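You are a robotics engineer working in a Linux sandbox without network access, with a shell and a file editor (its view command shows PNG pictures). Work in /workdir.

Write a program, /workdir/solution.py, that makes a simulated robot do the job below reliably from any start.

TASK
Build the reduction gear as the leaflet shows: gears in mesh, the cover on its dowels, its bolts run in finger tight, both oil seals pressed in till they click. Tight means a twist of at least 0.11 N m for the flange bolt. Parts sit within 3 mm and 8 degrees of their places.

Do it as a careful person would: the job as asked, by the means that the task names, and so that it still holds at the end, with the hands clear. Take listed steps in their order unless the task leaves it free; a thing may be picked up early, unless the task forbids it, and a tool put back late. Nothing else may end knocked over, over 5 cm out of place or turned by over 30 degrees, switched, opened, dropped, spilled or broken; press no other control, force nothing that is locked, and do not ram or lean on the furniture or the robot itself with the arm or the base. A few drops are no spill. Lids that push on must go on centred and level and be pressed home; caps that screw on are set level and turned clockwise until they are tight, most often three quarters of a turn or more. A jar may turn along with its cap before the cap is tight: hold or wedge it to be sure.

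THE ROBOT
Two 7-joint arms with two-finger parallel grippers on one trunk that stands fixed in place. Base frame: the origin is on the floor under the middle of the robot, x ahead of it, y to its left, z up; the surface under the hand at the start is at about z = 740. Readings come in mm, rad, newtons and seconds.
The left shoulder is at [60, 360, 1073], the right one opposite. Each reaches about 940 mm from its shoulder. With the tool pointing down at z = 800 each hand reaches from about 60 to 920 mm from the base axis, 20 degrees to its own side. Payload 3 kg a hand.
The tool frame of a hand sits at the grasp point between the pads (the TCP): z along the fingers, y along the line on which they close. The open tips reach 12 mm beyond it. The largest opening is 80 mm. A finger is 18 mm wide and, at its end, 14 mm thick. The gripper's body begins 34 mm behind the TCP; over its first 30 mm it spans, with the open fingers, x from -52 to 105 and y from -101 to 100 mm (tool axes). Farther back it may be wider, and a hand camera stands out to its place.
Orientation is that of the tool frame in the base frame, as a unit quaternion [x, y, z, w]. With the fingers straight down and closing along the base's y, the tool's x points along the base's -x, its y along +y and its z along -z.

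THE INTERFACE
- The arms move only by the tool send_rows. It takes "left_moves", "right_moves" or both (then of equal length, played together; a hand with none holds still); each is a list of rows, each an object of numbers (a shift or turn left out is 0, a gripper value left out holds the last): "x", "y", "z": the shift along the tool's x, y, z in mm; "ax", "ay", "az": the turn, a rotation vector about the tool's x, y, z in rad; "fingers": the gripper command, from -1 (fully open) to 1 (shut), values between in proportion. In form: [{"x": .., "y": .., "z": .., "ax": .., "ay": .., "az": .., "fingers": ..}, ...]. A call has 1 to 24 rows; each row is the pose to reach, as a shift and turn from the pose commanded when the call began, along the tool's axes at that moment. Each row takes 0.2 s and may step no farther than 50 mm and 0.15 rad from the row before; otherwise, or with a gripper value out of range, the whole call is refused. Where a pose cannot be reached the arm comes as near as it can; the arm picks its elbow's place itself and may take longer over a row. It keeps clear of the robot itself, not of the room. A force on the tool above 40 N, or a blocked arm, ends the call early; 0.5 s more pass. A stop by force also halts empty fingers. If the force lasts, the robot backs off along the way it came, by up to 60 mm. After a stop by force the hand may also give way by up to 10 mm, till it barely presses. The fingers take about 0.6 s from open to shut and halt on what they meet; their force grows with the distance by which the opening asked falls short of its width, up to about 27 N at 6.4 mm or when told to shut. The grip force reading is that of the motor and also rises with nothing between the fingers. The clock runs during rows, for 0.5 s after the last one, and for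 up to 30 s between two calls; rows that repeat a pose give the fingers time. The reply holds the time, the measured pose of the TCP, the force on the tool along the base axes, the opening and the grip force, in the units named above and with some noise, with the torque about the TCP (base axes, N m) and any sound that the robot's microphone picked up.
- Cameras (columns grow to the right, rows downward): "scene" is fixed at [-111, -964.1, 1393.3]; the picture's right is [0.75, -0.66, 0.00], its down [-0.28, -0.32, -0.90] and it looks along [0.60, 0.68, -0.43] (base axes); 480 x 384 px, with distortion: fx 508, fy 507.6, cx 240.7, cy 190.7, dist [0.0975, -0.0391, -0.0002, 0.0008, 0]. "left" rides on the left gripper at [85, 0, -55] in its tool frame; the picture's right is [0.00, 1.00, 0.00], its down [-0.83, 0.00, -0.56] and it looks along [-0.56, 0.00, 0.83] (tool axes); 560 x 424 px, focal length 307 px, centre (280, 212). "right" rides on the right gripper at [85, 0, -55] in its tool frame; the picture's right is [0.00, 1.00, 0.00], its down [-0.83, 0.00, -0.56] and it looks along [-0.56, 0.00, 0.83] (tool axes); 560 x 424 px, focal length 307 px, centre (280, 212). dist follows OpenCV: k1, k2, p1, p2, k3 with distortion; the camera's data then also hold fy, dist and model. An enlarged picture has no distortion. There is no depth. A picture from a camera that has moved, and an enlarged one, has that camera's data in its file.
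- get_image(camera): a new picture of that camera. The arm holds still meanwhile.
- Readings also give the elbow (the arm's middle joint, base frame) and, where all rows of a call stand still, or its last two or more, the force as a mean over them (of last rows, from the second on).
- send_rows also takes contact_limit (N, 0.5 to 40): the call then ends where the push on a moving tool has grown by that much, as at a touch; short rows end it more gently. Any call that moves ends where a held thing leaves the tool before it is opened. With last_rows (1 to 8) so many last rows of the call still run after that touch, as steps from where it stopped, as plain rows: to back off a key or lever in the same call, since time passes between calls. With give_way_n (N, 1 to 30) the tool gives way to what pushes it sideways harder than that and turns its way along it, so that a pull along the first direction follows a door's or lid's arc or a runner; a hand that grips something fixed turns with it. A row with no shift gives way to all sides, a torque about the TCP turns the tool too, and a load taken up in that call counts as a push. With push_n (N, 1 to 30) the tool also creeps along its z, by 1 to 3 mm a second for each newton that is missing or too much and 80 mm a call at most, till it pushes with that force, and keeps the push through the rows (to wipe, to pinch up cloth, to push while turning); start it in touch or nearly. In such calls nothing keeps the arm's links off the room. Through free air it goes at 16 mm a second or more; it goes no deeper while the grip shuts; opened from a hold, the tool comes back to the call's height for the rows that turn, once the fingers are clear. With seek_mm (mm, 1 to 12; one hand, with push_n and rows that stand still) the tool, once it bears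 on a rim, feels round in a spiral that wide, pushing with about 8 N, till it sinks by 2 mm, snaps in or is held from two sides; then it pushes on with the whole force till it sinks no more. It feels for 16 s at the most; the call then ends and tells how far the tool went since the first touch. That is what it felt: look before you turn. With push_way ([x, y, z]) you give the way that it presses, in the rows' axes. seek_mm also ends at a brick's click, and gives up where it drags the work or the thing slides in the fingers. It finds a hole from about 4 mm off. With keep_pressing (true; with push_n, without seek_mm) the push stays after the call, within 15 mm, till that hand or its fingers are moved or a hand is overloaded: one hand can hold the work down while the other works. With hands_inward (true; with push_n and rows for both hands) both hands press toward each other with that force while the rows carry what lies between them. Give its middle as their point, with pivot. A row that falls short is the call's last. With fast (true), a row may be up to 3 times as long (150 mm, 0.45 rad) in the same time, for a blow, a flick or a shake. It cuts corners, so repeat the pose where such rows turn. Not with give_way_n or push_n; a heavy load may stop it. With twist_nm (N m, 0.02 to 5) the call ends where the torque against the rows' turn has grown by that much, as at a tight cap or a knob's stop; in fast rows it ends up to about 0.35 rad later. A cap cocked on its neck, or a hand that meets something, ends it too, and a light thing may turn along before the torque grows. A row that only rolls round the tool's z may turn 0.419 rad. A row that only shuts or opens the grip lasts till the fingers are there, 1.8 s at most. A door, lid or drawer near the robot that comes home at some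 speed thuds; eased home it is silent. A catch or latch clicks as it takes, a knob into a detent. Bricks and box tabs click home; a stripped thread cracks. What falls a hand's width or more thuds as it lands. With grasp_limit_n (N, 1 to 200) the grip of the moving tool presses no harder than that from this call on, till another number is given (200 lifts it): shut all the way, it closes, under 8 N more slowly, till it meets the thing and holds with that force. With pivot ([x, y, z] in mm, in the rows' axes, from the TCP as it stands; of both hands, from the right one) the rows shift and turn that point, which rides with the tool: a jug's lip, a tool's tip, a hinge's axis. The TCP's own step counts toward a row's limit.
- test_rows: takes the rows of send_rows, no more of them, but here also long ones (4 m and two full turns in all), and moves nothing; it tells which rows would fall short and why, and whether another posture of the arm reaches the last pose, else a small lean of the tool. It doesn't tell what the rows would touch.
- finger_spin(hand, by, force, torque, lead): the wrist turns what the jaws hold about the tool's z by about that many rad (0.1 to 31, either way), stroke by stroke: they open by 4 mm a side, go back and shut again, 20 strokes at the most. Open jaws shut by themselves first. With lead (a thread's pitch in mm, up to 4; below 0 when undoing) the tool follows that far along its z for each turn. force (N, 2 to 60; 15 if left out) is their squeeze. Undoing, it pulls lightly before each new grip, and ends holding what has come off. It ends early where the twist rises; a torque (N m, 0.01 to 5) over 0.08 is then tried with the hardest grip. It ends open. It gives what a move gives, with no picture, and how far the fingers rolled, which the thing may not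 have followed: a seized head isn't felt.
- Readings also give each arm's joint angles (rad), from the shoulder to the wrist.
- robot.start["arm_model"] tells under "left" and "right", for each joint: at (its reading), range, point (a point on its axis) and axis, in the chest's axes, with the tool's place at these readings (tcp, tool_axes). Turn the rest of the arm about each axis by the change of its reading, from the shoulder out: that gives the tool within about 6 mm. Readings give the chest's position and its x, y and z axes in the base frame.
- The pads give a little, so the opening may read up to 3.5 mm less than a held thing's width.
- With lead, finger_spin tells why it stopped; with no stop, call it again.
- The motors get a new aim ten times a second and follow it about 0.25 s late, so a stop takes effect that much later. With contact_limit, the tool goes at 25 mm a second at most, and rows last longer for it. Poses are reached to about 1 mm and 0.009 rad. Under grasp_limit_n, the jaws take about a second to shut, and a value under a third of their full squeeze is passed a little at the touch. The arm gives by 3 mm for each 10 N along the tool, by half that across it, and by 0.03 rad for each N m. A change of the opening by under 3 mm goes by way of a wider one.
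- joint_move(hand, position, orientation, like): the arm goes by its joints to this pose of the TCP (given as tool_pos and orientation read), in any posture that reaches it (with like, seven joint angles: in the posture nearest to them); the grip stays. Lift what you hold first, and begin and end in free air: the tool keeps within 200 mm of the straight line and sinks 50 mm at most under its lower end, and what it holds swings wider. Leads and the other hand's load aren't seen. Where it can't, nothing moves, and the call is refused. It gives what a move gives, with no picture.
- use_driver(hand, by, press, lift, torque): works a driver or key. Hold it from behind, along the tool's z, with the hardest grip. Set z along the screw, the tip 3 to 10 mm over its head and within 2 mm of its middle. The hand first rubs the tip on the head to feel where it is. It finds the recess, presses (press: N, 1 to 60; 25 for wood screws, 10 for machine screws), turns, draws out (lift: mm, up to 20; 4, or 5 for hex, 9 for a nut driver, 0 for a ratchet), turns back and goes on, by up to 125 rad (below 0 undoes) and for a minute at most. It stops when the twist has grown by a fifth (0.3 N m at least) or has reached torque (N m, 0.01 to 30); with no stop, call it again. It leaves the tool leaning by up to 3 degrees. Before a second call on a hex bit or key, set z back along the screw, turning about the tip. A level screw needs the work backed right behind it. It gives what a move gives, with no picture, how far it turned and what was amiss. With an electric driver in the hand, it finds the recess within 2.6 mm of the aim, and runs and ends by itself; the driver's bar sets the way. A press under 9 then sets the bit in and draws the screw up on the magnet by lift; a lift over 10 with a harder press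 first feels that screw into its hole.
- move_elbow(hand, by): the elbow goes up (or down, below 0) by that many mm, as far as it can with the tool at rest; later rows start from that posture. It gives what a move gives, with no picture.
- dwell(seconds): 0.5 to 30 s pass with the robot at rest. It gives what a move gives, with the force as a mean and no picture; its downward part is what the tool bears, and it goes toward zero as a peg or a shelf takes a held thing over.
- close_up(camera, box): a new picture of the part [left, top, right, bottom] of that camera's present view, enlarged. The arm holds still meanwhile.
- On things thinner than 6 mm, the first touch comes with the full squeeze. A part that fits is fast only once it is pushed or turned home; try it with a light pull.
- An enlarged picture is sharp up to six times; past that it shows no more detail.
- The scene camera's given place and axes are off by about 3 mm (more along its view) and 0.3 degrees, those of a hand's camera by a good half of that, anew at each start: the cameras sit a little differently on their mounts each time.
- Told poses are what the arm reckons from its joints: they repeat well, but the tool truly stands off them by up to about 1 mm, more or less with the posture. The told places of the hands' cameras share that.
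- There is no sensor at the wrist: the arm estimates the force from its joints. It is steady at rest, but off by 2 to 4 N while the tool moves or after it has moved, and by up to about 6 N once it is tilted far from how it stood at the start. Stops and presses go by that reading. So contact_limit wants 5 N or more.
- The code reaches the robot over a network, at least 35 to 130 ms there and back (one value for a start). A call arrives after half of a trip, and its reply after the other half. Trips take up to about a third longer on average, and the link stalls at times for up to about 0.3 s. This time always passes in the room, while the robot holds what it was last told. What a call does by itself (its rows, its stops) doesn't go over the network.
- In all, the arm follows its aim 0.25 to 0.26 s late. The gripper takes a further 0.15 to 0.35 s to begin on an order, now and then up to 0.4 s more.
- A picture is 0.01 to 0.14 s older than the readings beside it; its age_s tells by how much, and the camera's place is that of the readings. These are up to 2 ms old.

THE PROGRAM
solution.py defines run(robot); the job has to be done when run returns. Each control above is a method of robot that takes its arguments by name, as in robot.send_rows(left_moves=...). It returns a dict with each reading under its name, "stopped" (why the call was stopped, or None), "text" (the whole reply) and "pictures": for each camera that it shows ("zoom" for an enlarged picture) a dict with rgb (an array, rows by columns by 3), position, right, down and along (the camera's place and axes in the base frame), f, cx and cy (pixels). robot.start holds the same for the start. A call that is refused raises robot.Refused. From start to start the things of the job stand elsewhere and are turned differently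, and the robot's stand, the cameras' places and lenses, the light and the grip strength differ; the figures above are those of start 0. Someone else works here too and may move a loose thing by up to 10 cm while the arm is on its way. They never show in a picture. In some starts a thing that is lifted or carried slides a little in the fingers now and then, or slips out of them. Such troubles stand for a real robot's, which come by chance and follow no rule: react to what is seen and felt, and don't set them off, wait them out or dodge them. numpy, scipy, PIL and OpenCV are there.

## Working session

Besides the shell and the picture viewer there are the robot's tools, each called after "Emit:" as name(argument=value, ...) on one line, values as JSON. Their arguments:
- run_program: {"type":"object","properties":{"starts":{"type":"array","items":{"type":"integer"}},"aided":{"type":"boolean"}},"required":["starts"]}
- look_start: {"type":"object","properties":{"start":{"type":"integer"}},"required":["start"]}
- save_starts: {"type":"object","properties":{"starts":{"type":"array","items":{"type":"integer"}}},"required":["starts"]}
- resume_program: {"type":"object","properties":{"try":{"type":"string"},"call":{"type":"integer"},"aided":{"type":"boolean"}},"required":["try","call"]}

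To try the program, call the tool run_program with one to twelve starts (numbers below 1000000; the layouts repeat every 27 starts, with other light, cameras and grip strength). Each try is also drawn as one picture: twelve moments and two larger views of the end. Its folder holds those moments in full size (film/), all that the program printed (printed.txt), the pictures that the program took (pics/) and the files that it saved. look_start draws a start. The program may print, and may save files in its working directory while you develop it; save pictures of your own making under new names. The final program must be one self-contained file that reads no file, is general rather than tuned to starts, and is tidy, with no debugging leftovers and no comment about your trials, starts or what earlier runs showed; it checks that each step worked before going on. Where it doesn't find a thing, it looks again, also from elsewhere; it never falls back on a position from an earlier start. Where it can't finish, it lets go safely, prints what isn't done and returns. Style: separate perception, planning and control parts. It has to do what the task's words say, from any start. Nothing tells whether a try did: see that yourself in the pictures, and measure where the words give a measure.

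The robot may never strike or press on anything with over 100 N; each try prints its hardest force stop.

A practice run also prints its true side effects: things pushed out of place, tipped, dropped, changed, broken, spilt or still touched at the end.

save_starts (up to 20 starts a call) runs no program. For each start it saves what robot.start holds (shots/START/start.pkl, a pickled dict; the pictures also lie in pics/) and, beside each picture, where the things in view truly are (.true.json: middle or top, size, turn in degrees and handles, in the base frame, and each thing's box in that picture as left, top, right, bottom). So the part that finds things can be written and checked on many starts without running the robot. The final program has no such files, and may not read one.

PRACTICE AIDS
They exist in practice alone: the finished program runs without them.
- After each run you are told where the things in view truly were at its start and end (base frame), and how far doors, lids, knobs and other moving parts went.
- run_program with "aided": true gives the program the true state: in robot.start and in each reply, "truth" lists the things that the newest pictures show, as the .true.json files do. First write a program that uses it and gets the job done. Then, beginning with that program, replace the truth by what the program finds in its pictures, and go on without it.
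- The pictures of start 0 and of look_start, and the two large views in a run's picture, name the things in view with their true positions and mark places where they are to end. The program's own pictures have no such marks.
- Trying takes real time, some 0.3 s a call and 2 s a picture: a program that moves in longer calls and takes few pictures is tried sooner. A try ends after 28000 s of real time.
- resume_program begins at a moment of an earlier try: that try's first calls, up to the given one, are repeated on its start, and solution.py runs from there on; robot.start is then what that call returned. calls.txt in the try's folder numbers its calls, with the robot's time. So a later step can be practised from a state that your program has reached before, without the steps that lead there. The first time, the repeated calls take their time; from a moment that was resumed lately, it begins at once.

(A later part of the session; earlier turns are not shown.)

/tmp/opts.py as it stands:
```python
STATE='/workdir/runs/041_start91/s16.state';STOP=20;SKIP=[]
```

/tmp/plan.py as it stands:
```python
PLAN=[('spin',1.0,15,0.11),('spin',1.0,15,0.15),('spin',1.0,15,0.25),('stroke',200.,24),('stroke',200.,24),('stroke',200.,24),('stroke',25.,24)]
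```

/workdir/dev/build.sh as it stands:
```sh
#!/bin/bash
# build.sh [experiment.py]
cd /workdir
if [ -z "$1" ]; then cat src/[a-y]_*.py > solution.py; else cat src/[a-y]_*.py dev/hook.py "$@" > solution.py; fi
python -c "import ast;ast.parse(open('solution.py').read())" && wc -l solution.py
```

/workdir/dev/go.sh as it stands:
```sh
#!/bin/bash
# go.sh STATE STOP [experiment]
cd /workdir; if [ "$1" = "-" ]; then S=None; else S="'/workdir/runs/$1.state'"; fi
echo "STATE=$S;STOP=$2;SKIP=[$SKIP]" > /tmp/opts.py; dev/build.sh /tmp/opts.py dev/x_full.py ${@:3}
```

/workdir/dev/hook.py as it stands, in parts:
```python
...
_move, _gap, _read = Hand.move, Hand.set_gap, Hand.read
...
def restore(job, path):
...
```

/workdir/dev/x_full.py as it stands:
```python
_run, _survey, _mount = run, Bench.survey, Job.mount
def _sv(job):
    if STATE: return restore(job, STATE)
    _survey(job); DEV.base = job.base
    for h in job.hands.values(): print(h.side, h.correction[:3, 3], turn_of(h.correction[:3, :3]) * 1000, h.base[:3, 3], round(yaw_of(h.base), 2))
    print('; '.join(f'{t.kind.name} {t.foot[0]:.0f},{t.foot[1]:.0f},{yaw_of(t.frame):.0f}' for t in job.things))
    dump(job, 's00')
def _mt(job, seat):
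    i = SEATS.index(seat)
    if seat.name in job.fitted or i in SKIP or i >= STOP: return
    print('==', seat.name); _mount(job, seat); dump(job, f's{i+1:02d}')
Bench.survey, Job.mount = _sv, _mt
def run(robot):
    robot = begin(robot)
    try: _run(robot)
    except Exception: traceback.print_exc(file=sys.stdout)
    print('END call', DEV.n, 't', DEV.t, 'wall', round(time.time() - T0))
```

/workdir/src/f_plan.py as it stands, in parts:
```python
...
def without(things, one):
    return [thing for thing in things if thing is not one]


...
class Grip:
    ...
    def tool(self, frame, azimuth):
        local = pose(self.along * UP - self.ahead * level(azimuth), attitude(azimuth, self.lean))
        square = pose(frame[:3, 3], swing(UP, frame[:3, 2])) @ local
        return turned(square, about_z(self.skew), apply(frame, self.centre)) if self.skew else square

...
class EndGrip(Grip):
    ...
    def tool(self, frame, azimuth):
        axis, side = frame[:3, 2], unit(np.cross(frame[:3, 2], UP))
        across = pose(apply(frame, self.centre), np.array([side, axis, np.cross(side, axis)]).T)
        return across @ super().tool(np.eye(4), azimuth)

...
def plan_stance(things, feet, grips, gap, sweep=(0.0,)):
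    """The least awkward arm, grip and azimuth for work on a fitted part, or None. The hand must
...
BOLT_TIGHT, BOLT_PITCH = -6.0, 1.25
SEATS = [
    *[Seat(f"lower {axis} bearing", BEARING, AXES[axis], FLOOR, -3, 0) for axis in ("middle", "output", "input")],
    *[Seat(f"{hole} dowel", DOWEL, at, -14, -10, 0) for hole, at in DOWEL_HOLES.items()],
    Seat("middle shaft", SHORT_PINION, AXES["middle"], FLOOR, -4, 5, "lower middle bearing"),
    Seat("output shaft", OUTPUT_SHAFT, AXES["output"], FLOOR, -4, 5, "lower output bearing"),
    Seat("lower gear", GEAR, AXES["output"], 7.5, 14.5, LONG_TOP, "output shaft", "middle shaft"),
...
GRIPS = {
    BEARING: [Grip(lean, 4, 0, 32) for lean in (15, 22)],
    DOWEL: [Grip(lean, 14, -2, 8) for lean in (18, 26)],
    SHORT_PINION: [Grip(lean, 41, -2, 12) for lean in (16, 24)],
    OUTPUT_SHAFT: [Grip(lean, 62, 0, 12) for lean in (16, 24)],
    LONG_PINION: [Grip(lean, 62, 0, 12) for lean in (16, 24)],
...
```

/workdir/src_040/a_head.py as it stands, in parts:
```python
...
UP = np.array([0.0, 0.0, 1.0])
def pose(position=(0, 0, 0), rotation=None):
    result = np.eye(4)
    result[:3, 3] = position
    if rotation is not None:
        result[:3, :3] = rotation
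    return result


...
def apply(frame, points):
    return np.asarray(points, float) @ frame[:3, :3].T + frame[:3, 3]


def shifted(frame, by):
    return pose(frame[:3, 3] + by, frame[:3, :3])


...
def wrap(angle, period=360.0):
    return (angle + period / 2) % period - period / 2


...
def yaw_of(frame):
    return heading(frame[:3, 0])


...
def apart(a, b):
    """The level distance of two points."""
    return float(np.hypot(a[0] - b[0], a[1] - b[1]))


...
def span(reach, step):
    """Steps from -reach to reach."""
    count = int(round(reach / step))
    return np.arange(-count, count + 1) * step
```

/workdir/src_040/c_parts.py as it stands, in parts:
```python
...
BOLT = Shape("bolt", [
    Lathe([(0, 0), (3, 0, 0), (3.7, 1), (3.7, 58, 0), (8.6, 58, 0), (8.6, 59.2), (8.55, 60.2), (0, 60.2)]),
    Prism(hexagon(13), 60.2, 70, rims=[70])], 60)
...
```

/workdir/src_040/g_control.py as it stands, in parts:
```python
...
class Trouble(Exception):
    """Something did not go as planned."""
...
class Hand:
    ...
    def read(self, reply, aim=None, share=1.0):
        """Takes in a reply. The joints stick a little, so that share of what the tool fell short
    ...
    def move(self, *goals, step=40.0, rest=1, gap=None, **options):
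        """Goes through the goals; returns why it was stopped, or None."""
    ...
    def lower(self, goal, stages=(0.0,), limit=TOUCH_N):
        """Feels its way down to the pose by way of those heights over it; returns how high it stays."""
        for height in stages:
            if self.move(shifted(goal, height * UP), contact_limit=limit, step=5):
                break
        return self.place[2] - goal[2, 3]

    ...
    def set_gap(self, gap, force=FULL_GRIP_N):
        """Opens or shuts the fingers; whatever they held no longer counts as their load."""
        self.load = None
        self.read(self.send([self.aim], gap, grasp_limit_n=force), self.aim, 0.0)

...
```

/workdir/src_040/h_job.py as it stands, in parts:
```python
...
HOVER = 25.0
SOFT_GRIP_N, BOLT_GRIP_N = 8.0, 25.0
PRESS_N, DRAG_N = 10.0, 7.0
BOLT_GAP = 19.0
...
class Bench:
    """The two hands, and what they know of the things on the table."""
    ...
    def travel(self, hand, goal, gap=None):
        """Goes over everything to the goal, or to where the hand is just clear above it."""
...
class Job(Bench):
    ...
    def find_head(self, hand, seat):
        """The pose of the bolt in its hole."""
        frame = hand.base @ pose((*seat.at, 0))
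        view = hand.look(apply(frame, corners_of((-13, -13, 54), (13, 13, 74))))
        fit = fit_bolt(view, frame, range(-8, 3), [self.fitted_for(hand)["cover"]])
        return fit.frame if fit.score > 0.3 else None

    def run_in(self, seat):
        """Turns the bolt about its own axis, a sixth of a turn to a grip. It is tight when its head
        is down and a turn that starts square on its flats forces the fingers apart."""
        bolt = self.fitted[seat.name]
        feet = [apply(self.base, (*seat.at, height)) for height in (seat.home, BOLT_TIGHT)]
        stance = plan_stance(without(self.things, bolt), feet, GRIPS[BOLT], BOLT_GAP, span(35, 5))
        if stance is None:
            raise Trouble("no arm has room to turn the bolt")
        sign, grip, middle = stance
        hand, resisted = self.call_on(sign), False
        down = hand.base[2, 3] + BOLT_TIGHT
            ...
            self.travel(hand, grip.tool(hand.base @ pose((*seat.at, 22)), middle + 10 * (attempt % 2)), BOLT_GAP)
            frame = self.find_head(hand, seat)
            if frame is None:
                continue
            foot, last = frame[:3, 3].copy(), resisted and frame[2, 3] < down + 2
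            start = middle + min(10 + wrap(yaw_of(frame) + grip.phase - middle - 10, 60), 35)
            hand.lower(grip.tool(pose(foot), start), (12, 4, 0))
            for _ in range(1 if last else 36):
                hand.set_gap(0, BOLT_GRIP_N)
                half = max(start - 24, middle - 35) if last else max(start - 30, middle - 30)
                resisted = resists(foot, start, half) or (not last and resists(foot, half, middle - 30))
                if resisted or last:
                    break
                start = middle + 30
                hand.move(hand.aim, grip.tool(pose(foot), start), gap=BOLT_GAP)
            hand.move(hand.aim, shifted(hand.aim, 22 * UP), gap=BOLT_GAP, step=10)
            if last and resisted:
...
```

```bash
cd /workdir; cat runs/042_start91/log.txt | cut -c1-600 | grep -v "^left_\|^chest"
```

```text
  v0326_0 bolt bolt 0.74 [  0.22 -82.48  -5.99] yaw -29.0 tilt [0. 0.]
YAW begin -28.9 z -5.73
  330 lower err [ 0.02  0.24 -0.17] F [ 1.4 -0.4 -1.2] j [ 0.22  1.09  0.25  0.99 -0.25  1.09 -1.66] bend 62
    [331 finger_spin t=569.2] fingers rolled: 0.017 | strokes: 2 | stopped: the twist at the wrist rose to the torque asked for
  spin ('spin', 1.0, 15, 0.11) time_s: 569.2
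right_tool_pos: [789.7, -81.7, 831.6]
right_orientation: [0.866, -0.5, -0.003, 0.0]
right_ft_force: [1.6, -1.0, 0.8]
right_mean force: [1.24, -0.67, 0.79]
right_torque: [0.14, 0.3, 0.12]
right_finger_gap: 21.4
right_gripper_force: 0.1
right_joint angles: [0.225, 1.093, 0.248, 0.99, -0.243, 1.089, -1.639]
right_elbow: [365.0, -269.9, 1147.0]
fingers rolled: 0.017
strokes: 2
stopped: the twist at the wrist rose to the torque asked for
  v0334_1 bolt bolt 0.73 [  0.34 -82.48  -6.32] yaw -29.1 tilt [0. 0.]
YAW ('spin', 1.0, 15, 0.11) -29.0 z -6.06
  338 lower err [ 0.32  0.16 -0.54] F [-0.2 -1.9 -0.5]
    [339 finger_spin t=593.3] fingers rolled: 0.995 | strokes: 2
  spin ('spin', 1.0, 15, 0.15) time_s: 593.3
right_tool_pos: [789.6, -82.9, 831.9]
right_orientation: [-0.53, 0.848, 0.001, -0.001]
right_ft_force: [0.4, -1.6, -0.6]
right_mean force: [-0.19, -1.38, -0.44]
right_torque: [-0.04, 0.11, 0.24]
right_finger_gap: 21.8
right_gripper_force: 0.1
right_joint angles: [0.305, 1.073, 0.099, 1.004, -0.098, 1.072, -0.717]
right_elbow: [360.1, -257.0, 1152.0]
fingers rolled: 0.995
strokes: 2
  v0342_2 bolt bolt 0.75 [  0.35 -82.48  -6.2 ] yaw -29.4 tilt [0. 0.]
YAW ('spin', 1.0, 15, 0.15) -29.3 z -5.94
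  346 lower err [-0.64  0.21  0.06] F [ 1.3 -0.4 -0.1]
    [347 finger_spin t=610.5] fingers rolled: 0.995 | strokes: 1
  spin ('spin', 1.0, 15, 0.25) time_s: 610.5
right_tool_pos: [789.8, -82.2, 831.9]
right_orientation: [-0.522, 0.853, 0.001, 0.001]
right_ft_force: [-0.2, -1.1, -1.1]
right_mean force: [-0.03, -0.95, -0.88]
right_torque: [0.28, -0.11, 0.08]
right_finger_gap: 21.4
right_gripper_force: 0.0
right_joint angles: [0.307, 1.07, 0.098, 1.009, -0.094, 1.063, -0.7]
right_elbow: [359.0, -256.9, 1152.0]
fingers rolled: 0.995
strokes: 1
  v0350_3 bolt bolt 0.75 [  0.3  -82.43  -6.31] yaw -29.5 tilt [0. 0.]
YAW ('spin', 1.0, 15, 0.25) -29.4 z -6.04
  353 lower err [-0.01  0.5  -0.08] F [ 1.3  0.4 -1.2]
  354 gap 0 -> 12.1 gf 34.8 F [-2.7  0.1  0.8]
  stroke ('stroke', 200.0, 24) 12.1 13.3 35.7 [0.06, 0.3, 0.08]
  v0358_4 bolt bolt 0.74 [  0.22 -82.51  -6.21] yaw 25.0 tilt [0. 0.]
YAW ('stroke', 200.0, 24) 25.1 z -5.95
  361 lower err [-0.05  0.3  -0.38] F [ 1.6 -0.4 -1. ]
  362 gap 0 -> 12.1 gf 34.9 F [ 2.4  1.  -0.4]
  stroke ('stroke', 200.0, 24) 12.1 13.7 35.5 [0.2, -0.06, 0.24]
  v0366_5 bolt bolt 0.75 [  0.22 -82.5   -6.2 ] yaw 24.7 tilt [0. 0.]
YAW ('stroke', 200.0, 24) 24.8 z -5.93
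  369 lower err [ 0.15  0.54 -0.39] F [ 1.8 -0.4 -1.3]
  370 gap 0 -> 12.1 gf 35.2 F [ 3.7 -0.3 -1.5]
  stroke ('stroke', 200.0, 24) 12.1 13.7 34.7 [0.1, 0.19, 0.2]
  v0374_6 bolt bolt 0.74 [  0.35 -82.4   -6.15] yaw 24.3 tilt [0. 0.]
YAW ('stroke', 200.0, 24) 24.4 z -5.89
  377 lower err [-0.2  -0.56  0.63] F [-0.2 -1.4 -0.1]
  stroke ('stroke', 25.0, 24) 12.5 13.7 21.2 [0.16, 0.08, 0.07]
  v0382_7 bolt bolt 0.72 [  0.45 -82.5   -6.26] yaw -35.8 tilt [0. 0.]
YAW ('stroke', 25.0, 24) -35.7 z -5.99
Stopped: experiment over.
Not done: lower middle bearing, lower output bearing, lower input bearing, left dowel, near dowel, middle shaft, output shaft, lower gear, upper gear, sleeve, input shaft, upper middle bearing, upper output bearing, upper input bearing, cover, right bolt, near bolt, far bolt, output seal, input seal.
END call 383 t 661.8 wall 100
```

```bash
cd /workdir; python - <<'EOF'
import re
p='src/h_job.py'; s=open(p).read()
s=s.replace("SOFT_GRIP_N, BOLT_GRIP_N = 8.0, 25.0","SOFT_GRIP_N, BOLT_GRIP_N, TIGHTENING_GRIP_N = 8.0, 25.0, 40.0")
s=s.replace("hand.set_gap(0, BOLT_GRIP_N)","hand.set_gap(0, TIGHTENING_GRIP_N if last else BOLT_GRIP_N)")
s=s.replace('''        """Turns the bolt about its own axis, a sixth of a turn to a grip. It is tight when its head
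        is down and a turn that starts square on its flats forces the fingers apart."""''','''        """Turns the bolt about its own axis, a sixth of a turn to a grip. It is tight when its head
        is down and a last turn, with a hard grip square on its flats, forces the fingers apart."""''')
open(p,'w').write(s)
EOF
diff src_040/h_job.py src/h_job.py; dev/go.sh - 20
```

```text
8c8
< SOFT_GRIP_N, BOLT_GRIP_N = 8.0, 25.0
---
> SOFT_GRIP_N, BOLT_GRIP_N, TIGHTENING_GRIP_N = 8.0, 25.0, 40.0
502c502
<         is down and a turn that starts square on its flats forces the fingers apart."""
---
>         is down and a last turn, with a hard grip square on its flats, forces the fingers apart."""
525c525
<                 hand.set_gap(0, BOLT_GRIP_N)
---
>                 hand.set_gap(0, TIGHTENING_GRIP_N if last else BOLT_GRIP_N)
2571 solution.py
```

Emit:
run_program(starts=[92,93,94,95,96,97,98,99,100,108,109,110])

```text
start 92: the program ran to its end; ended at 1785 s after 953 calls; force stops 0; side effects: none; picture: runs/043_start92/film.png
truly, at the start (base frame, mm): shaft bearing middle [673.0, 119.0, 745.0], turned -95.0 degrees; shaft bearing middle [639.0, 32.0, 745.0], turned -97.0 degrees; shaft bearing middle [634.0, 211.0, 745.0], turned -87.0 degrees; shaft bearing middle [856.0, 219.0, 745.0], turned -61.0 degrees; shaft bearing middle [574.0, 188.0, 745.0], turned -77.0 degrees; shaft bearing middle [714.0, 193.0, 745.0], turned -69.0 degrees; long pinion shaft middle [785.0, 285.0, 788.0], turned -91.0 degrees; short pinion shaft middle [783.0, 161.0, 771.0], turned -91.0 degrees; output shaft middle [784.0, 223.0, 788.0], turned -91.0 degrees; large gear middle [595.0, 369.0, 747.0], turned -95.0 degrees; large gear middle [914.0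, 343.0, 747.0], turned -66.0 degrees; spacer sleeve middle [725.0, -255.0, 747.0], turned -125.0 degrees; gear cover middle [852.0, -238.0, 776.0], turned -73.0 degrees; dowel pin middle [597.0, -75.0, 758.0], turned -56.0 degrees; dowel pin middle [622.0, -111.0, 758.0], turned -56.0 degrees; flange bolt middle [734.0, -339.0, 779.0], turned -89.0 degrees
truly, at the end (base frame, mm): shaft bearing middle [790.0, 38.0, 807.0], turned -75.0 degrees; long pinion shaft middle [790.0, 38.0, 803.0], turned -60.0 degrees; output shaft middle [791.0, -38.0, 803.0], turned -105.0 degrees; gear cover middle [787.0, -5.0, 800.0], turned -90.0 degrees; dowel pin middle [790.0, 71.0, 764.0], turned -81.0 degrees; dowel pin middle [746.0, -20.0, 764.0], turned -70.0 degrees; flange bolt middle [828.0, 30.0, 792.0], turned 8.0 degrees; flange bolt middle [753.0, 30.0, 792.0], turned 19.0 degrees; flange bolt middle [790.0, -82.0, 792.0], turned -3.0 degrees; oil seal middle [791.0, -38.0, 826.0], turned -4.0 degrees; oil seal middle [791.0, 38.0, 826.0], turned -6.0 degrees; bolt holder middle [735.0, -387.0, 757.0], turned -89.0 degrees; shaft holder middle [784.0, 223.0, 747.0], turned -91.0 degrees; dowel holder middle [609.0, -93.0, 746.0], turned -56.0 degrees

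start 93: the program ran to its end; ended at 1565 s after 921 calls; force stops 0; side effects: none; picture: runs/043_start93/film.png
truly, at the start (base frame, mm): shaft bearing middle [646.0, 81.0, 745.0], turned -72.0 degrees; shaft bearing middle [681.0, 163.0, 745.0], turned -105.0 degrees; shaft bearing middle [617.0, 212.0, 745.0], turned -106.0 degrees; shaft bearing middle [727.0, 220.0, 745.0], turned -92.0 degrees; shaft bearing middle [593.0, 307.0, 745.0], turned -119.0 degrees; shaft bearing middle [659.0, 304.0, 745.0], turned -111.0 degrees; long pinion shaft middle [869.0, 298.0, 788.0], turned -111.0 degrees; short pinion shaft middle [824.0, 183.0, 771.0], turned -111.0 degrees; output shaft middle [846.0, 241.0, 788.0], turned -111.0 degrees; large gear middle [712.0, 431.0, 747.0], turned -82.0 degrees; large gear middle [811.0, 433.0, 747.0], turned -120.0 degrees; spacer sleeve middle [720.0, -325.0, 747.0], turned -121.0 degrees; gear cover middle [894.0, -242.0, 776.0], turned -86.0 degrees; dowel pin middle [639.0, -72.0, 758.0], turned -77.0 degrees; dowel pin middle [649.0, -115.0, 758.0], turned -77.0 degrees; flange bolt middle [760.0, -176.0, 779.0], turned -95.0 degrees
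truly, at the end (base frame, mm): shaft bearing middle [790.0, 38.0, 807.0], turned -139.0 degrees; long pinion shaft middle [790.0, 38.0, 803.0], turned -129.0 degrees; output shaft middle [790.0, -38.0, 803.0], turned 161.0 degrees; gear cover middle [787.0, -5.0, 800.0], turned -90.0 degrees; dowel pin middle [790.0, 72.0, 764.0], turned -111.0 degrees; dowel pin middle [746.0, -20.0, 764.0], turned -81.0 degrees; flange bolt middle [790.0, -82.0, 792.0], turned -59.0 degrees; flange bolt middle [753.0, 30.0, 792.0], turned -44.0 degrees; flange bolt middle [828.0, 30.0, 792.0], turned 9.0 degrees; oil seal middle [790.0, 39.0, 826.0], turned -81.0 degrees; oil seal middle [790.0, -38.0, 826.0], turned -26.0 degrees; bolt holder middle [756.0, -224.0, 757.0], turned -95.0 degrees; shaft holder middle [846.0, 241.0, 747.0], turned -111.0 degrees; dowel holder middle [644.0, -93.0, 746.0], turned -77.0 degrees

start 94: the program ran to its end; ended at 1987 s after 1019 calls; force stops 0; side effects: none; picture: runs/043_start94/film.png
truly, at the start (base frame, mm): shaft bearing middle [584.0, 61.0, 745.0], turned -108.0 degrees; shaft bearing middle [612.0, 117.0, 745.0], turned -86.0 degrees; shaft bearing middle [647.0, 245.0, 745.0], turned -73.0 degrees; shaft bearing middle [660.0, 180.0, 745.0], turned -73.0 degrees; shaft bearing middle [735.0, 253.0, 745.0], turned -90.0 degrees; shaft bearing middle [602.0, 171.0, 745.0], turned -91.0 degrees; long pinion shaft middle [804.0, 304.0, 788.0], turned -87.0 degrees; short pinion shaft middle [810.0, 180.0, 771.0], turned -87.0 degrees; output shaft middle [807.0, 242.0, 788.0], turned -87.0 degrees; large gear middle [675.0, 387.0, 747.0], turned -117.0 degrees; large gear middle [915.0, 415.0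, 747.0], turned -79.0 degrees; spacer sleeve middle [800.0, -382.0, 747.0], turned -95.0 degrees; gear cover middle [854.0, -254.0, 776.0], turned -120.0 degrees; dowel pin middle [700.0, -180.0, 758.0], turned -117.0 degrees; dowel pin middle [680.0, -219.0, 758.0], turned -117.0 degrees; flange bolt middle [723.0, -329.0, 779.0], turned -97.0 degrees
truly, at the end (base frame, mm): shaft bearing middle [790.0, 38.0, 807.0], turned -100.0 degrees; long pinion shaft middle [790.0, 38.0, 803.0], turned -112.0 degrees; output shaft middle [790.0, -38.0, 803.0], turned -102.0 degrees; gear cover middle [787.0, -5.0, 800.0], turned -90.0 degrees; dowel pin middle [790.0, 72.0, 764.0], turned -79.0 degrees; dowel pin middle [746.0, -20.0, 764.0], turned -123.0 degrees; flange bolt middle [828.0, 30.0, 792.0], turned -72.0 degrees; flange bolt middle [753.0, 30.0, 792.0], turned 11.0 degrees; flange bolt middle [790.0, -82.0, 792.0], turned 18.0 degrees; oil seal middle [790.0, 39.0, 826.0], turned -56.0 degrees; oil seal middle [790.0, -38.0, 826.0], turned -5.0 degrees; bolt holder middle [717.0, -377.0, 757.0], turned -97.0 degrees; dowel holder middle [690.0, -200.0, 746.0], turned -117.0 degrees; shaft holder middle [807.0, 242.0, 747.0], turned -87.0 degrees

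start 95: the program ran to its end; ended at 1597 s after 910 calls; force stops 0; side effects: none; picture: runs/043_start95/film.png
truly, at the start (base frame, mm): shaft bearing middle [619.0, 83.0, 745.0], turned -104.0 degrees; shaft bearing middle [668.0, 140.0, 745.0], turned -99.0 degrees; shaft bearing middle [618.0, 218.0, 745.0], turned -98.0 degrees; shaft bearing middle [704.0, 206.0, 745.0], turned -79.0 degrees; shaft bearing middle [665.0, 315.0, 745.0], turned -76.0 degrees; shaft bearing middle [727.0, 317.0, 745.0], turned -68.0 degrees; long pinion shaft middle [869.0, 309.0, 788.0], turned -118.0 degrees; short pinion shaft middle [811.0, 199.0, 771.0], turned -118.0 degrees; output shaft middle [840.0, 254.0, 788.0], turned -118.0 degrees; large gear middle [590.0, 400.0, 747.0], turned -106.0 degrees; large gear middle [860.0, 402.0, 747.0], turned -77.0 degrees; spacer sleeve middle [848.0, -413.0, 747.0], turned -79.0 degrees; gear cover middle [819.0, -232.0, 776.0], turned -90.0 degrees; dowel pin middle [614.0, -123.0, 758.0], turned -79.0 degrees; dowel pin middle [622.0, -166.0, 758.0], turned -79.0 degrees; flange bolt middle [729.0, -283.0, 779.0], turned -93.0 degrees
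truly, at the end (base frame, mm): shaft bearing middle [790.0, 39.0, 807.0], turned -111.0 degrees; long pinion shaft middle [790.0, 39.0, 803.0], turned -132.0 degrees; output shaft middle [790.0, -38.0, 803.0], turned 169.0 degrees; gear cover middle [787.0, -5.0, 800.0], turned -90.0 degrees; dowel pin middle [790.0, 72.0, 764.0], turned -34.0 degrees; dowel pin middle [746.0, -20.0, 764.0], turned -79.0 degrees; flange bolt middle [828.0, 30.0, 792.0], turned 9.0 degrees; flange bolt middle [753.0, 30.0, 792.0], turned 16.0 degrees; flange bolt middle [790.0, -82.0, 792.0], turned 0.0 degrees; oil seal middle [790.0, 39.0, 826.0], turned -61.0 degrees; oil seal middle [790.0, -38.0, 826.0], turned -53.0 degrees; bolt holder middle [726.0, -331.0, 757.0], turned -93.0 degrees; dowel holder middle [618.0, -145.0, 746.0], turned -79.0 degrees; shaft holder middle [839.0, 253.0, 747.0], turned -118.0 degrees

start 96: the program ran to its end; ended at 1632 s after 945 calls; force stops 0; side effects: none; picture: runs/043_start96/film.png
truly, at the start (base frame, mm): shaft bearing middle [632.0, 48.0, 745.0], turned -51.0 degrees; shaft bearing middle [684.0, 162.0, 745.0], turned -88.0 degrees; shaft bearing middle [588.0, 225.0, 745.0], turned -61.0 degrees; shaft bearing middle [711.0, 250.0, 745.0], turned -99.0 degrees; shaft bearing middle [624.0, 293.0, 745.0], turned -107.0 degrees; shaft bearing middle [616.0, 164.0, 745.0], turned -87.0 degrees; long pinion shaft middle [794.0, 308.0, 788.0], turned -84.0 degrees; short pinion shaft middle [807.0, 185.0, 771.0], turned -84.0 degrees; output shaft middle [800.0, 247.0, 788.0], turned -84.0 degrees; large gear middle [657.0, 429.0, 747.0], turned -128.0 degrees; large gear middle [909.0, 361.0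, 747.0], turned -61.0 degrees; spacer sleeve middle [848.0, -419.0, 747.0], turned -97.0 degrees; gear cover middle [844.0, -263.0, 776.0], turned -88.0 degrees; dowel pin middle [618.0, -160.0, 758.0], turned -89.0 degrees; dowel pin middle [619.0, -204.0, 758.0], turned -89.0 degrees; flange bolt middle [716.0, -289.0, 779.0], turned -112.0 degrees
truly, at the end (base frame, mm): shaft bearing middle [790.0, 39.0, 807.0], turned -75.0 degrees; long pinion shaft middle [790.0, 39.0, 803.0], turned -92.0 degrees; output shaft middle [790.0, -38.0, 803.0], turned -104.0 degrees; gear cover middle [786.0, -5.0, 800.0], turned -90.0 degrees; dowel pin middle [790.0, 71.0, 764.0], turned -34.0 degrees; dowel pin middle [746.0, -20.0, 764.0], turned -90.0 degrees; flange bolt middle [790.0, -82.0, 792.0], turned -57.0 degrees; flange bolt middle [753.0, 30.0, 792.0], turned -44.0 degrees; flange bolt middle [828.0, 30.0, 792.0], turned 11.0 degrees; oil seal middle [790.0, -38.0, 826.0], turned -23.0 degrees; oil seal middle [790.0, 38.0, 826.0], turned 2.0 degrees; bolt holder middle [697.0, -333.0, 757.0], turned -112.0 degrees; dowel holder middle [618.0, -182.0, 746.0], turned -89.0 degrees; shaft holder middle [800.0, 247.0, 747.0], turned -84.0 degrees

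start 97: the program ran to its end; ended at 1615 s after 944 calls; force stops 0; side effects: none; picture: runs/043_start97/film.png
truly, at the start (base frame, mm): shaft bearing middle [641.0, 112.0, 745.0], turned -123.0 degrees; shaft bearing middle [700.0, 157.0, 745.0], turned -74.0 degrees; shaft bearing middle [624.0, 176.0, 745.0], turned -77.0 degrees; shaft bearing middle [711.0, 216.0, 745.0], turned -115.0 degrees; shaft bearing middle [585.0, 299.0, 745.0], turned -58.0 degrees; shaft bearing middle [735.0, 303.0, 745.0], turned -84.0 degrees; long pinion shaft middle [825.0, 324.0, 788.0], turned -102.0 degrees; short pinion shaft middle [799.0, 203.0, 771.0], turned -102.0 degrees; output shaft middle [812.0, 263.0, 788.0], turned -102.0 degrees; large gear middle [627.0, 370.0, 747.0], turned -88.0 degrees; large gear middle [711.0, 376.0, 747.0], turned -69.0 degrees; spacer sleeve middle [747.0, -330.0, 747.0], turned -93.0 degrees; gear cover middle [881.0, -259.0, 776.0], turned -92.0 degrees; dowel pin middle [576.0, -52.0, 758.0], turned -96.0 degrees; dowel pin middle [572.0, -96.0, 758.0], turned -96.0 degrees; flange bolt middle [732.0, -177.0, 779.0], turned -75.0 degrees
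truly, at the end (base frame, mm): shaft bearing middle [790.0, 38.0, 807.0], turned -84.0 degrees; long pinion shaft middle [790.0, 38.0, 803.0], turned -113.0 degrees; output shaft middle [790.0, -38.0, 803.0], turned -122.0 degrees; gear cover middle [787.0, -5.0, 800.0], turned -90.0 degrees; dowel pin middle [790.0, 72.0, 764.0], turned -124.0 degrees; dowel pin middle [746.0, -20.0, 764.0], turned -108.0 degrees; flange bolt middle [828.0, 30.0, 792.0], turned 9.0 degrees; flange bolt middle [753.0, 30.0, 792.0], turned 15.0 degrees; flange bolt middle [790.0, -82.0, 792.0], turned -1.0 degrees; oil seal middle [790.0, 39.0, 826.0], turned 1.0 degrees; oil seal middle [790.0, -38.0, 826.0], turned -25.0 degrees; bolt holder middle [744.0, -223.0, 757.0], turned -75.0 degrees; shaft holder middle [811.0, 264.0, 747.0], turned -102.0 degrees; dowel holder middle [573.0, -73.0, 746.0], turned -96.0 degrees

start 98: the program ran to its end; ended at 1645 s after 934 calls; force stops 0; side effects: none; picture: runs/043_start98/film.png
truly, at the start (base frame, mm): shaft bearing middle [661.0, 97.0, 745.0], turned -84.0 degrees; shaft bearing middle [778.0, 163.0, 745.0], turned -81.0 degrees; shaft bearing middle [578.0, 176.0, 745.0], turned -86.0 degrees; shaft bearing middle [684.0, 199.0, 745.0], turned -83.0 degrees; shaft bearing middle [589.0, 291.0, 745.0], turned -64.0 degrees; shaft bearing middle [732.0, 333.0, 745.0], turned -104.0 degrees; long pinion shaft middle [842.0, 314.0, 788.0], turned -92.0 degrees; short pinion shaft middle [839.0, 190.0, 771.0], turned -92.0 degrees; output shaft middle [841.0, 252.0, 788.0], turned -92.0 degrees; large gear middle [710.0, 435.0, 747.0], turned -93.0 degrees; large gear middle [794.0, 439.0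, 747.0], turned -56.0 degrees; spacer sleeve middle [912.0, -392.0, 747.0], turned -103.0 degrees; gear cover middle [860.0, -244.0, 776.0], turned -68.0 degrees; dowel pin middle [610.0, -57.0, 758.0], turned -68.0 degrees; dowel pin middle [627.0, -97.0, 758.0], turned -68.0 degrees; flange bolt middle [702.0, -268.0, 779.0], turned -91.0 degrees
truly, at the end (base frame, mm): shaft bearing middle [790.0, 38.0, 807.0], turned -85.0 degrees; long pinion shaft middle [790.0, 38.0, 803.0], turned -121.0 degrees; output shaft middle [790.0, -38.0, 803.0], turned -111.0 degrees; gear cover middle [787.0, -5.0, 800.0], turned -90.0 degrees; dowel pin middle [790.0, 72.0, 764.0], turned -99.0 degrees; dowel pin middle [746.0, -20.0, 764.0], turned -81.0 degrees; flange bolt middle [828.0, 30.0, 792.0], turned 7.0 degrees; flange bolt middle [753.0, 30.0, 792.0], turned 13.0 degrees; flange bolt middle [790.0, -82.0, 792.0], turned -4.0 degrees; oil seal middle [790.0, -38.0, 826.0], turned -32.0 degrees; oil seal middle [790.0, 38.0, 826.0], turned -5.0 degrees; bolt holder middle [701.0, -316.0, 757.0], turned -91.0 degrees; shaft holder middle [840.0, 252.0, 747.0], turned -92.0 degrees; dowel holder middle [619.0, -78.0, 746.0], turned -69.0 degrees

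start 99: the program ran to its end; ended at 1545 s after 877 calls; force stops 0; side effects: none; picture: runs/043_start99/film.png
truly, at the start (base frame, mm): shaft bearing middle [640.0, 87.0, 745.0], turned -90.0 degrees; shaft bearing middle [652.0, 179.0, 745.0], turned -71.0 degrees; shaft bearing middle [574.0, 194.0, 745.0], turned -87.0 degrees; shaft bearing middle [715.0, 204.0, 745.0], turned -105.0 degrees; shaft bearing middle [573.0, 278.0, 745.0], turned -69.0 degrees; shaft bearing middle [746.0, 308.0, 745.0], turned -93.0 degrees; long pinion shaft middle [825.0, 309.0, 788.0], turned -92.0 degrees; short pinion shaft middle [820.0, 186.0, 771.0], turned -92.0 degrees; output shaft middle [823.0, 248.0, 788.0], turned -92.0 degrees; large gear middle [584.0, 355.0, 747.0], turned -76.0 degrees; large gear middle [674.0, 390.0, 747.0], turned -82.0 degrees; spacer sleeve middle [900.0, -371.0, 747.0], turned -85.0 degrees; gear cover middle [836.0, -233.0, 776.0], turned -90.0 degrees; dowel pin middle [624.0, -159.0, 758.0], turned -79.0 degrees; dowel pin middle [632.0, -203.0, 758.0], turned -79.0 degrees; flange bolt middle [682.0, -275.0, 779.0], turned -70.0 degrees
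truly, at the end (base frame, mm): shaft bearing middle [790.0, 38.0, 807.0], turned -95.0 degrees; long pinion shaft middle [790.0, 38.0, 803.0], turned -112.0 degrees; output shaft middle [790.0, -38.0, 803.0], turned -114.0 degrees; gear cover middle [787.0, -5.0, 800.0], turned -90.0 degrees; dowel pin middle [790.0, 72.0, 764.0], turned -28.0 degrees; dowel pin middle [746.0, -20.0, 764.0], turned -82.0 degrees; flange bolt middle [790.0, -82.0, 792.0], turned -3.0 degrees; flange bolt middle [753.0, 30.0, 792.0], turned 13.0 degrees; flange bolt middle [828.0, 30.0, 792.0], turned 69.0 degrees; oil seal middle [790.0, 39.0, 826.0], turned -35.0 degrees; oil seal middle [790.0, -38.0, 826.0], turned 1.0 degrees; bolt holder middle [698.0, -320.0, 757.0], turned -71.0 degrees; dowel holder middle [628.0, -181.0, 746.0], turned -79.0 degrees; shaft holder middle [822.0, 248.0, 747.0], turned -92.0 degrees

start 100: the program ran to its end; ended at 1608 s after 903 calls; force stops 0; side effects: none; picture: runs/043_start100/film.png
truly, at the start (base frame, mm): shaft bearing middle [584.0, 78.0, 745.0], turned -94.0 degrees; shaft bearing middle [665.0, 175.0, 745.0], turned -74.0 degrees; shaft bearing middle [590.0, 209.0, 745.0], turned -96.0 degrees; shaft bearing middle [685.0, 238.0, 745.0], turned -102.0 degrees; shaft bearing middle [661.0, 325.0, 745.0], turned -119.0 degrees; shaft bearing middle [720.0, 347.0, 745.0], turned -102.0 degrees; long pinion shaft middle [805.0, 312.0, 788.0], turned -93.0 degrees; short pinion shaft middle [799.0, 188.0, 771.0], turned -93.0 degrees; output shaft middle [802.0, 250.0, 788.0], turned -93.0 degrees; large gear middle [694.0, 439.0, 747.0], turned -64.0 degrees; large gear middle [878.0, 419.0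, 747.0], turned -86.0 degrees; spacer sleeve middle [789.0, -426.0, 747.0], turned -122.0 degrees; gear cover middle [886.0, -281.0, 776.0], turned -98.0 degrees; dowel pin middle [612.0, -171.0, 758.0], turned -54.0 degrees; dowel pin middle [638.0, -206.0, 758.0], turned -54.0 degrees; flange bolt middle [733.0, -227.0, 779.0], turned -84.0 degrees
truly, at the end (base frame, mm): shaft bearing middle [790.0, 38.0, 807.0], turned -102.0 degrees; long pinion shaft middle [790.0, 38.0, 803.0], turned -110.0 degrees; output shaft middle [790.0, -39.0, 803.0], turned -110.0 degrees; gear cover middle [787.0, -5.0, 800.0], turned -90.0 degrees; dowel pin middle [790.0, 72.0, 764.0], turned -10.0 degrees; dowel pin middle [746.0, -20.0, 764.0], turned -57.0 degrees; flange bolt middle [828.0, 30.0, 792.0], turned 6.0 degrees; flange bolt middle [753.0, 30.0, 792.0], turned 10.0 degrees; flange bolt middle [790.0, -82.0, 792.0], turned -6.0 degrees; oil seal middle [790.0, 39.0, 826.0], turned -73.0 degrees; oil seal middle [790.0, -38.0, 826.0], turned -19.0 degrees; bolt holder middle [739.0, -274.0, 757.0], turned -84.0 degrees; dowel holder middle [625.0, -188.0, 746.0], turned -54.0 degrees; shaft holder middle [802.0, 250.0, 747.0], turned -93.0 degrees

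start 108: the program ran to its end; ended at 1588 s after 898 calls; force stops 0; side effects: none; picture: runs/043_start108/film.png
truly, at the start (base frame, mm): shaft bearing middle [620.0, 62.0, 745.0], turned -61.0 degrees; shaft bearing middle [682.0, 181.0, 745.0], turned -107.0 degrees; shaft bearing middle [765.0, 180.0, 745.0], turned -81.0 degrees; shaft bearing middle [700.0, 246.0, 745.0], turned -123.0 degrees; shaft bearing middle [587.0, 311.0, 745.0], turned -123.0 degrees; shaft bearing middle [625.0, 213.0, 745.0], turned -109.0 degrees; long pinion shaft middle [826.0, 296.0, 788.0], turned -86.0 degrees; short pinion shaft middle [835.0, 173.0, 771.0], turned -86.0 degrees; output shaft middle [830.0, 235.0, 788.0], turned -86.0 degrees; large gear middle [680.0, 426.0, 747.0], turned -55.0 degrees; large gear middle [858.0, 432.0, 747.0], turned -112.0 degrees; spacer sleeve middle [868.0, -373.0, 747.0], turned -71.0 degrees; gear cover middle [828.0, -247.0, 776.0], turned -88.0 degrees; dowel pin middle [683.0, -183.0, 758.0], turned -85.0 degrees; dowel pin middle [687.0, -226.0, 758.0], turned -85.0 degrees; flange bolt middle [729.0, -294.0, 779.0], turned -119.0 degrees
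truly, at the end (base frame, mm): shaft bearing middle [790.0, 38.0, 807.0], turned -149.0 degrees; long pinion shaft middle [790.0, 38.0, 803.0], turned -115.0 degrees; output shaft middle [790.0, -38.0, 803.0], turned -106.0 degrees; gear cover middle [787.0, -5.0, 800.0], turned -90.0 degrees; dowel pin middle [790.0, 71.0, 764.0], turned -38.0 degrees; dowel pin middle [746.0, -20.0, 764.0], turned -82.0 degrees; flange bolt middle [790.0, -82.0, 792.0], turned -68.0 degrees; flange bolt middle [753.0, 30.0, 792.0], turned -49.0 degrees; flange bolt middle [828.0, 30.0, 792.0], turned 5.0 degrees; oil seal middle [790.0, -38.0, 826.0], turned -28.0 degrees; oil seal middle [790.0, 39.0, 826.0], turned -48.0 degrees; bolt holder middle [706.0, -336.0, 757.0], turned -119.0 degrees; dowel holder middle [685.0, -204.0, 746.0], turned -85.0 degrees; shaft holder middle [830.0, 235.0, 747.0], turned -86.0 degrees

start 109: the program ran to its end; ended at 1627 s after 893 calls; force stops 0; side effects: none; picture: runs/043_start109/film.png
truly, at the start (base frame, mm): shaft bearing middle [621.0, 152.0, 745.0], turned -70.0 degrees; shaft bearing middle [727.0, 171.0, 745.0], turned -79.0 degrees; shaft bearing middle [570.0, 205.0, 745.0], turned -95.0 degrees; shaft bearing middle [705.0, 247.0, 745.0], turned -88.0 degrees; shaft bearing middle [631.0, 303.0, 745.0], turned -59.0 degrees; shaft bearing middle [704.0, 328.0, 745.0], turned -84.0 degrees; long pinion shaft middle [791.0, 318.0, 788.0], turned -81.0 degrees; short pinion shaft middle [810.0, 196.0, 771.0], turned -81.0 degrees; output shaft middle [801.0, 257.0, 788.0], turned -81.0 degrees; large gear middle [709.0, 403.0, 747.0], turned -84.0 degrees; large gear middle [929.0,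 427.0, 747.0], turned -88.0 degrees; spacer sleeve middle [706.0, -260.0, 747.0], turned -70.0 degrees; gear cover middle [869.0, -271.0, 776.0], turned -94.0 degrees; dowel pin middle [627.0, -69.0, 758.0], turned -83.0 degrees; dowel pin middle [632.0, -113.0, 758.0], turned -83.0 degrees; flange bolt middle [724.0, -323.0, 779.0], turned -84.0 degrees
truly, at the end (base frame, mm): shaft bearing middle [790.0, 39.0, 807.0], turned -109.0 degrees; long pinion shaft middle [790.0, 39.0, 803.0], turned -51.0 degrees; output shaft middle [790.0, -38.0, 803.0], turned -96.0 degrees; gear cover middle [787.0, -5.0, 800.0], turned -90.0 degrees; dowel pin middle [790.0, 72.0, 764.0], turned -120.0 degrees; dowel pin middle [746.0, -20.0, 764.0], turned -94.0 degrees; flange bolt middle [827.0, 30.0, 792.0], turned 5.0 degrees; flange bolt middle [753.0, 30.0, 792.0], turned 11.0 degrees; flange bolt middle [790.0, -82.0, 792.0], turned -7.0 degrees; oil seal middle [790.0, -38.0, 826.0], turned -70.0 degrees; oil seal middle [790.0, 39.0, 826.0], turned -52.0 degrees; bolt holder middle [729.0, -371.0, 757.0], turned -84.0 degrees; shaft holder middle [800.0, 257.0, 747.0], turned -81.0 degrees; dowel holder middle [630.0, -91.0, 746.0], turned -83.0 degrees

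start 110: the program ran to its end; ended at 2163 s after 1033 calls; force stops 0; side effects: none; picture: runs/043_start110/film.png
truly, at the start (base frame, mm): shaft bearing middle [671.0, 158.0, 745.0], turned -70.0 degrees; shaft bearing middle [650.0, 100.0, 745.0], turned -79.0 degrees; shaft bearing middle [594.0, 199.0, 745.0], turned -95.0 degrees; shaft bearing middle [669.0, 250.0, 745.0], turned -98.0 degrees; shaft bearing middle [615.0, 285.0, 745.0], turned -100.0 degrees; shaft bearing middle [688.0, 316.0, 745.0], turned -85.0 degrees; long pinion shaft middle [798.0, 313.0, 788.0], turned -69.0 degrees; short pinion shaft middle [842.0, 197.0, 771.0], turned -69.0 degrees; output shaft middle [820.0, 255.0, 788.0], turned -69.0 degrees; large gear middle [682.0, 397.0, 747.0], turned -107.0 degrees; large gear middle [797.0, 398.0, 747.0], turned -94.0 degrees; spacer sleeve middle [827.0, -424.0, 747.0], turned -87.0 degrees; gear cover middle [842.0, -253.0, 776.0], turned -83.0 degrees; dowel pin middle [671.0, -176.0, 758.0], turned -125.0 degrees; dowel pin middle [646.0, -212.0, 758.0], turned -125.0 degrees; flange bolt middle [690.0, -326.0, 779.0], turned -97.0 degrees
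truly, at the end (base frame, mm): shaft bearing middle [790.0, 39.0, 807.0], turned -120.0 degrees; long pinion shaft middle [790.0, 38.0, 803.0], turned -91.0 degrees; output shaft middle [790.0, -38.0, 803.0], turned -151.0 degrees; gear cover middle [786.0, -5.0, 800.0], turned -90.0 degrees; dowel pin middle [790.0, 72.0, 764.0], turned -79.0 degrees; dowel pin middle [746.0, -20.0, 764.0], turned -128.0 degrees; flange bolt middle [828.0, 30.0, 792.0], turned 46.0 degrees; flange bolt middle [753.0, 30.0, 792.0], turned 14.0 degrees; flange bolt middle [790.0, -82.0, 792.0], turned -4.0 degrees; oil seal middle [790.0, -38.0, 826.0], turned -71.0 degrees; oil seal middle [790.0, 39.0, 826.0], turned -28.0 degrees; bolt holder middle [684.0, -374.0, 757.0], turned -97.0 degrees; dowel holder middle [659.0, -194.0, 746.0], turned -125.0 degrees; shaft holder middle [819.0, 255.0, 747.0], turned -69.0 degrees
```

```bash
cd /workdir; for s in 92 93 94 95 96 97 98 99 100 108 109 110; do echo "--- $s: maxgf $(grep -o 'gf [0-9.]*' runs/043_start$s/log.txt | sort -k2 -n | tail -1)"; grep -E "^[a-zA-Z].*: |The gear is built|Not done|Traceback|heard" runs/043_start$s/log.txt | grep -v "^left \|^right \[" | cut -c1-170; grep "stroke gap" runs/043_start$s/log.txt | awk '{printf "%s:%s ", $1, $4}'; echo; done
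```

```text
--- 92: maxgf gf 33.4
input shaft: the long pinion shaft slipped out of the fingers
    [553 send_rows t=961.1] heard: thud | stopped in row 18 (right hand): the held thing left the tool; the commanded pose is now the measured one
near bolt: the bolt slipped out of the fingers
    [923 send_rows t=1734.2] heard: snap
    [948 send_rows t=1775.9] heard: snap
The gear is built.
532:12.6 533:13.7 541:13.7 736:13.0 744:13.3 890:13.7 898:13.3 
--- 93: maxgf gf 21.8
output shaft: the output shaft slipped out of the fingers
    [865 send_rows t=1467.1] heard: snap
input seal: the seal slipped out of the fingers
    [916 send_rows t=1555.8] heard: snap
The gear is built.
524:13.9 532:13.9 678:13.7 686:13.7 832:13.9 840:13.7 
--- 94: maxgf gf 37.4
    [375 send_rows t=563.8] heard: thud | stopped in row 17 (right hand): the held thing left the tool; the commanded pose is now the measured one
right bolt: the bolt slipped out of the fingers
far bolt: the bolt slipped out of the fingers
far bolt: the fingers met something beside the bolt
    [989 send_rows t=1937.4] heard: snap
    [1014 send_rows t=1977.7] heard: snap
The gear is built.
564:13.7 572:13.5 718:13.7 726:13.1 956:13.1 964:13.1 
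--- 95: maxgf gf 26.4
output shaft: the output shaft slipped out of the fingers
    [880 send_rows t=1545.2] heard: snap
    [905 send_rows t=1587.9] heard: snap
The gear is built.
539:13.6 547:13.8 693:13.6 701:13.8 847:13.9 855:13.8 
--- 96: maxgf gf 23.6
lower output bearing: the bearing slipped out of the fingers
output shaft: the output shaft is not where it was
    [915 send_rows t=1580.5] heard: snap
    [940 send_rows t=1622.9] heard: snap
The gear is built.
574:12.8 582:13.8 728:13.8 736:13.8 882:13.8 890:13.4 
--- 97: maxgf gf 27.6
lower gear: the fingers did not close on the gear
    [914 send_rows t=1563.5] heard: snap
    [939 send_rows t=1606.0] heard: snap
The gear is built.
573:13.9 581:13.6 727:13.6 735:13.6 881:13.6 889:13.6 
--- 98: maxgf gf 37.5
middle shaft: the short pinion shaft slipped out of the fingers
output seal: the fingers did not close on the seal
    [904 send_rows t=1593.5] heard: snap
    [929 send_rows t=1635.8] heard: snap
The gear is built.
538:12.7 539:13.8 547:13.5 692:12.7 693:13.5 701:13.2 847:13.8 855:13.2 
--- 99: maxgf gf 33.6
    [847 send_rows t=1492.7] heard: snap
    [872 send_rows t=1535.7] heard: snap
The gear is built.
506:13.6 514:13.6 659:12.6 660:13.6 668:13.3 814:13.6 822:13.3 
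--- 100: maxgf gf 41.3
upper middle bearing: the bearing slipped out of the fingers
    [872 send_rows t=1551.8] heard: snap
    [898 send_rows t=1598.6] heard: snap
The gear is built.
532:12.9 540:13.1 686:13.6 694:13.3 840:13.8 848:13.1 
--- 108: maxgf gf 41.6
sleeve: the sleeve is not where it was
    [868 send_rows t=1534.0] heard: snap
    [893 send_rows t=1578.3] heard: snap
The gear is built.
527:13.8 535:13.3 681:13.7 689:13.3 835:13.7 843:13.3 
--- 109: maxgf gf 38.5
input shaft: the long pinion shaft slipped out of the fingers
    [863 send_rows t=1575.0] heard: snap
    [888 send_rows t=1617.4] heard: snap
The gear is built.
524:13.9 532:13.2 677:13.6 685:13.2 830:13.6 838:13.2 
--- 110: maxgf gf 36.6
output shaft: the output shaft slipped out of the fingers
    [707 send_rows t=1297.3] heard: thud | stopped in row 18 (right hand): the held thing left the tool; the commanded pose is now the measured one
far bolt: the bolt slipped out of the fingers
far bolt: the fingers did not close on the bolt
far bolt: the fingers met something beside the bolt
    [1003 send_rows t=2110.3] heard: snap
    [1028 send_rows t=2153.7] heard: snap
The gear is built.
531:12.6 532:13.8 540:13.5 685:12.7 686:13.6 694:13.3 970:13.0 978:13.3 
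```

```bash
cd /workdir; grep -n "STATE s1[56]" runs/043_start93/log.txt; awk '/== right bolt/,/== near bolt/' runs/043_start93/log.txt | tail -9; cat > dev/x_spin2.py <<'EOF'

def _exp(job):
    restore(job, STATE)
    seat = SEATS[15]; bolt = job.fitted[seat.name]
    feet = [apply(job.base, (*seat.at, h)) for h in (seat.home, BOLT_TIGHT)]
    sign, grip, middle = plan_stance(without(job.things, bolt), feet, GRIPS[BOLT], BOLT_GAP, span(35, 5))
    hand = job.hands[sign]; hover = grip.tool(hand.base @ pose((*seat.at, 22)), middle)
    def look(tag):
        job.travel(hand, hover, BOLT_GAP); f = job.find_head(hand, seat); print('YAW', tag, round(wrap(yaw_of(f) + 30, 60), 1), 'z', round(f[2, 3] - hand.base[2, 3], 2)); return f
    frame = look('begin')
    for what in PLAN:
        foot = frame[:3, 3].copy()
        start = middle + 10 + wrap(yaw_of(frame) + grip.phase - middle - 10, 60)
        if what[0] == 'stroke':
            hand.lower(grip.tool(pose(foot), start), (12, 4, 0))
            hand.set_gap(0, 40.); g0 = hand.gap
            _move(hand, *[grip.tool(pose(foot), start - a) for a in what[1]], rest=0); print('  stroke', g0, hand.gap, hand.reply[hand.side + '_gripper_force'], hand.reply[hand.side + '_torque'])
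        else:
            g = replace(grip, lean=what[1]); res = {}
            hand.move(shifted(g.tool(pose(foot), start), 22 * UP))
            hand.lower(g.tool(pose(foot), start), (12, 4, 0))
            angles = (2, 4, 6, 8, 11)
            for rep in range(what[2]):
                for shut in (False, True):
                    hand.move(hand.aim, g.tool(pose(foot), start + 4), g.tool(pose(foot), start), gap=BOLT_GAP)
                    if shut: _gap(hand, 0, 40.)
                    for a in angles:
                        _move(hand, g.tool(pose(foot), start - a), rest=0)
                        res.setdefault((shut, a), []).append(hand.reply[hand.side + '_torque'][2])
            for a in angles: print('  turn', a, 'open', res[False, a], 'shut', res[True, a], 'diff', round(np.mean(res[True, a]) - np.mean(res[False, a]), 3))
        hand.move(hand.aim, shifted(hand.aim, 22 * UP), gap=BOLT_GAP, step=10)
        frame = look(what[0])
    raise Trouble('experiment over')
Bench.survey = _exp
EOF
echo "PLAN=[('stroke',[24]),('stroke',list(range(1,25))),('stroke',list(range(1,25))),('stroke',list(range(1,25))),('measure',0,8),('stroke',[24])]" > /tmp/plan.py
dev/go.sh 043_start93/s16 20 /tmp/plan.py dev/x_spin2.py
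```

```text
196:STATE s15 call 383 t 582.0 wall 753
215:STATE s16 call 536 t 861.3 wall 1122
  v0402_67 bolt bolt 0.63 [ -0.03 -82.84   0.05] yaw -25.4 tilt [0. 0.]
  405 lower err [ 0.16 -0.93 -0.13] F [ 0.5 -1.1 -1.4]
  524 stroke gap 13.9 T [0.02, -0.07, -0.12]
  v0527_68 bolt bolt 0.65 [  0.25 -82.99  -5.76] yaw -28.8 tilt [0. 0.]
  530 lower err [-0.16  0.19 -0.11] F [ 0.6 -1.6 -1.3]
  531 gap 0 -> 12.3 gf 20.7 F [-0.4 -1.6 -1. ]
  532 stroke gap 13.9 T [-0.08, -0.06, -0.11]
STATE s16 call 536 t 861.3 wall 1122
== near bolt
2606 solution.py
```

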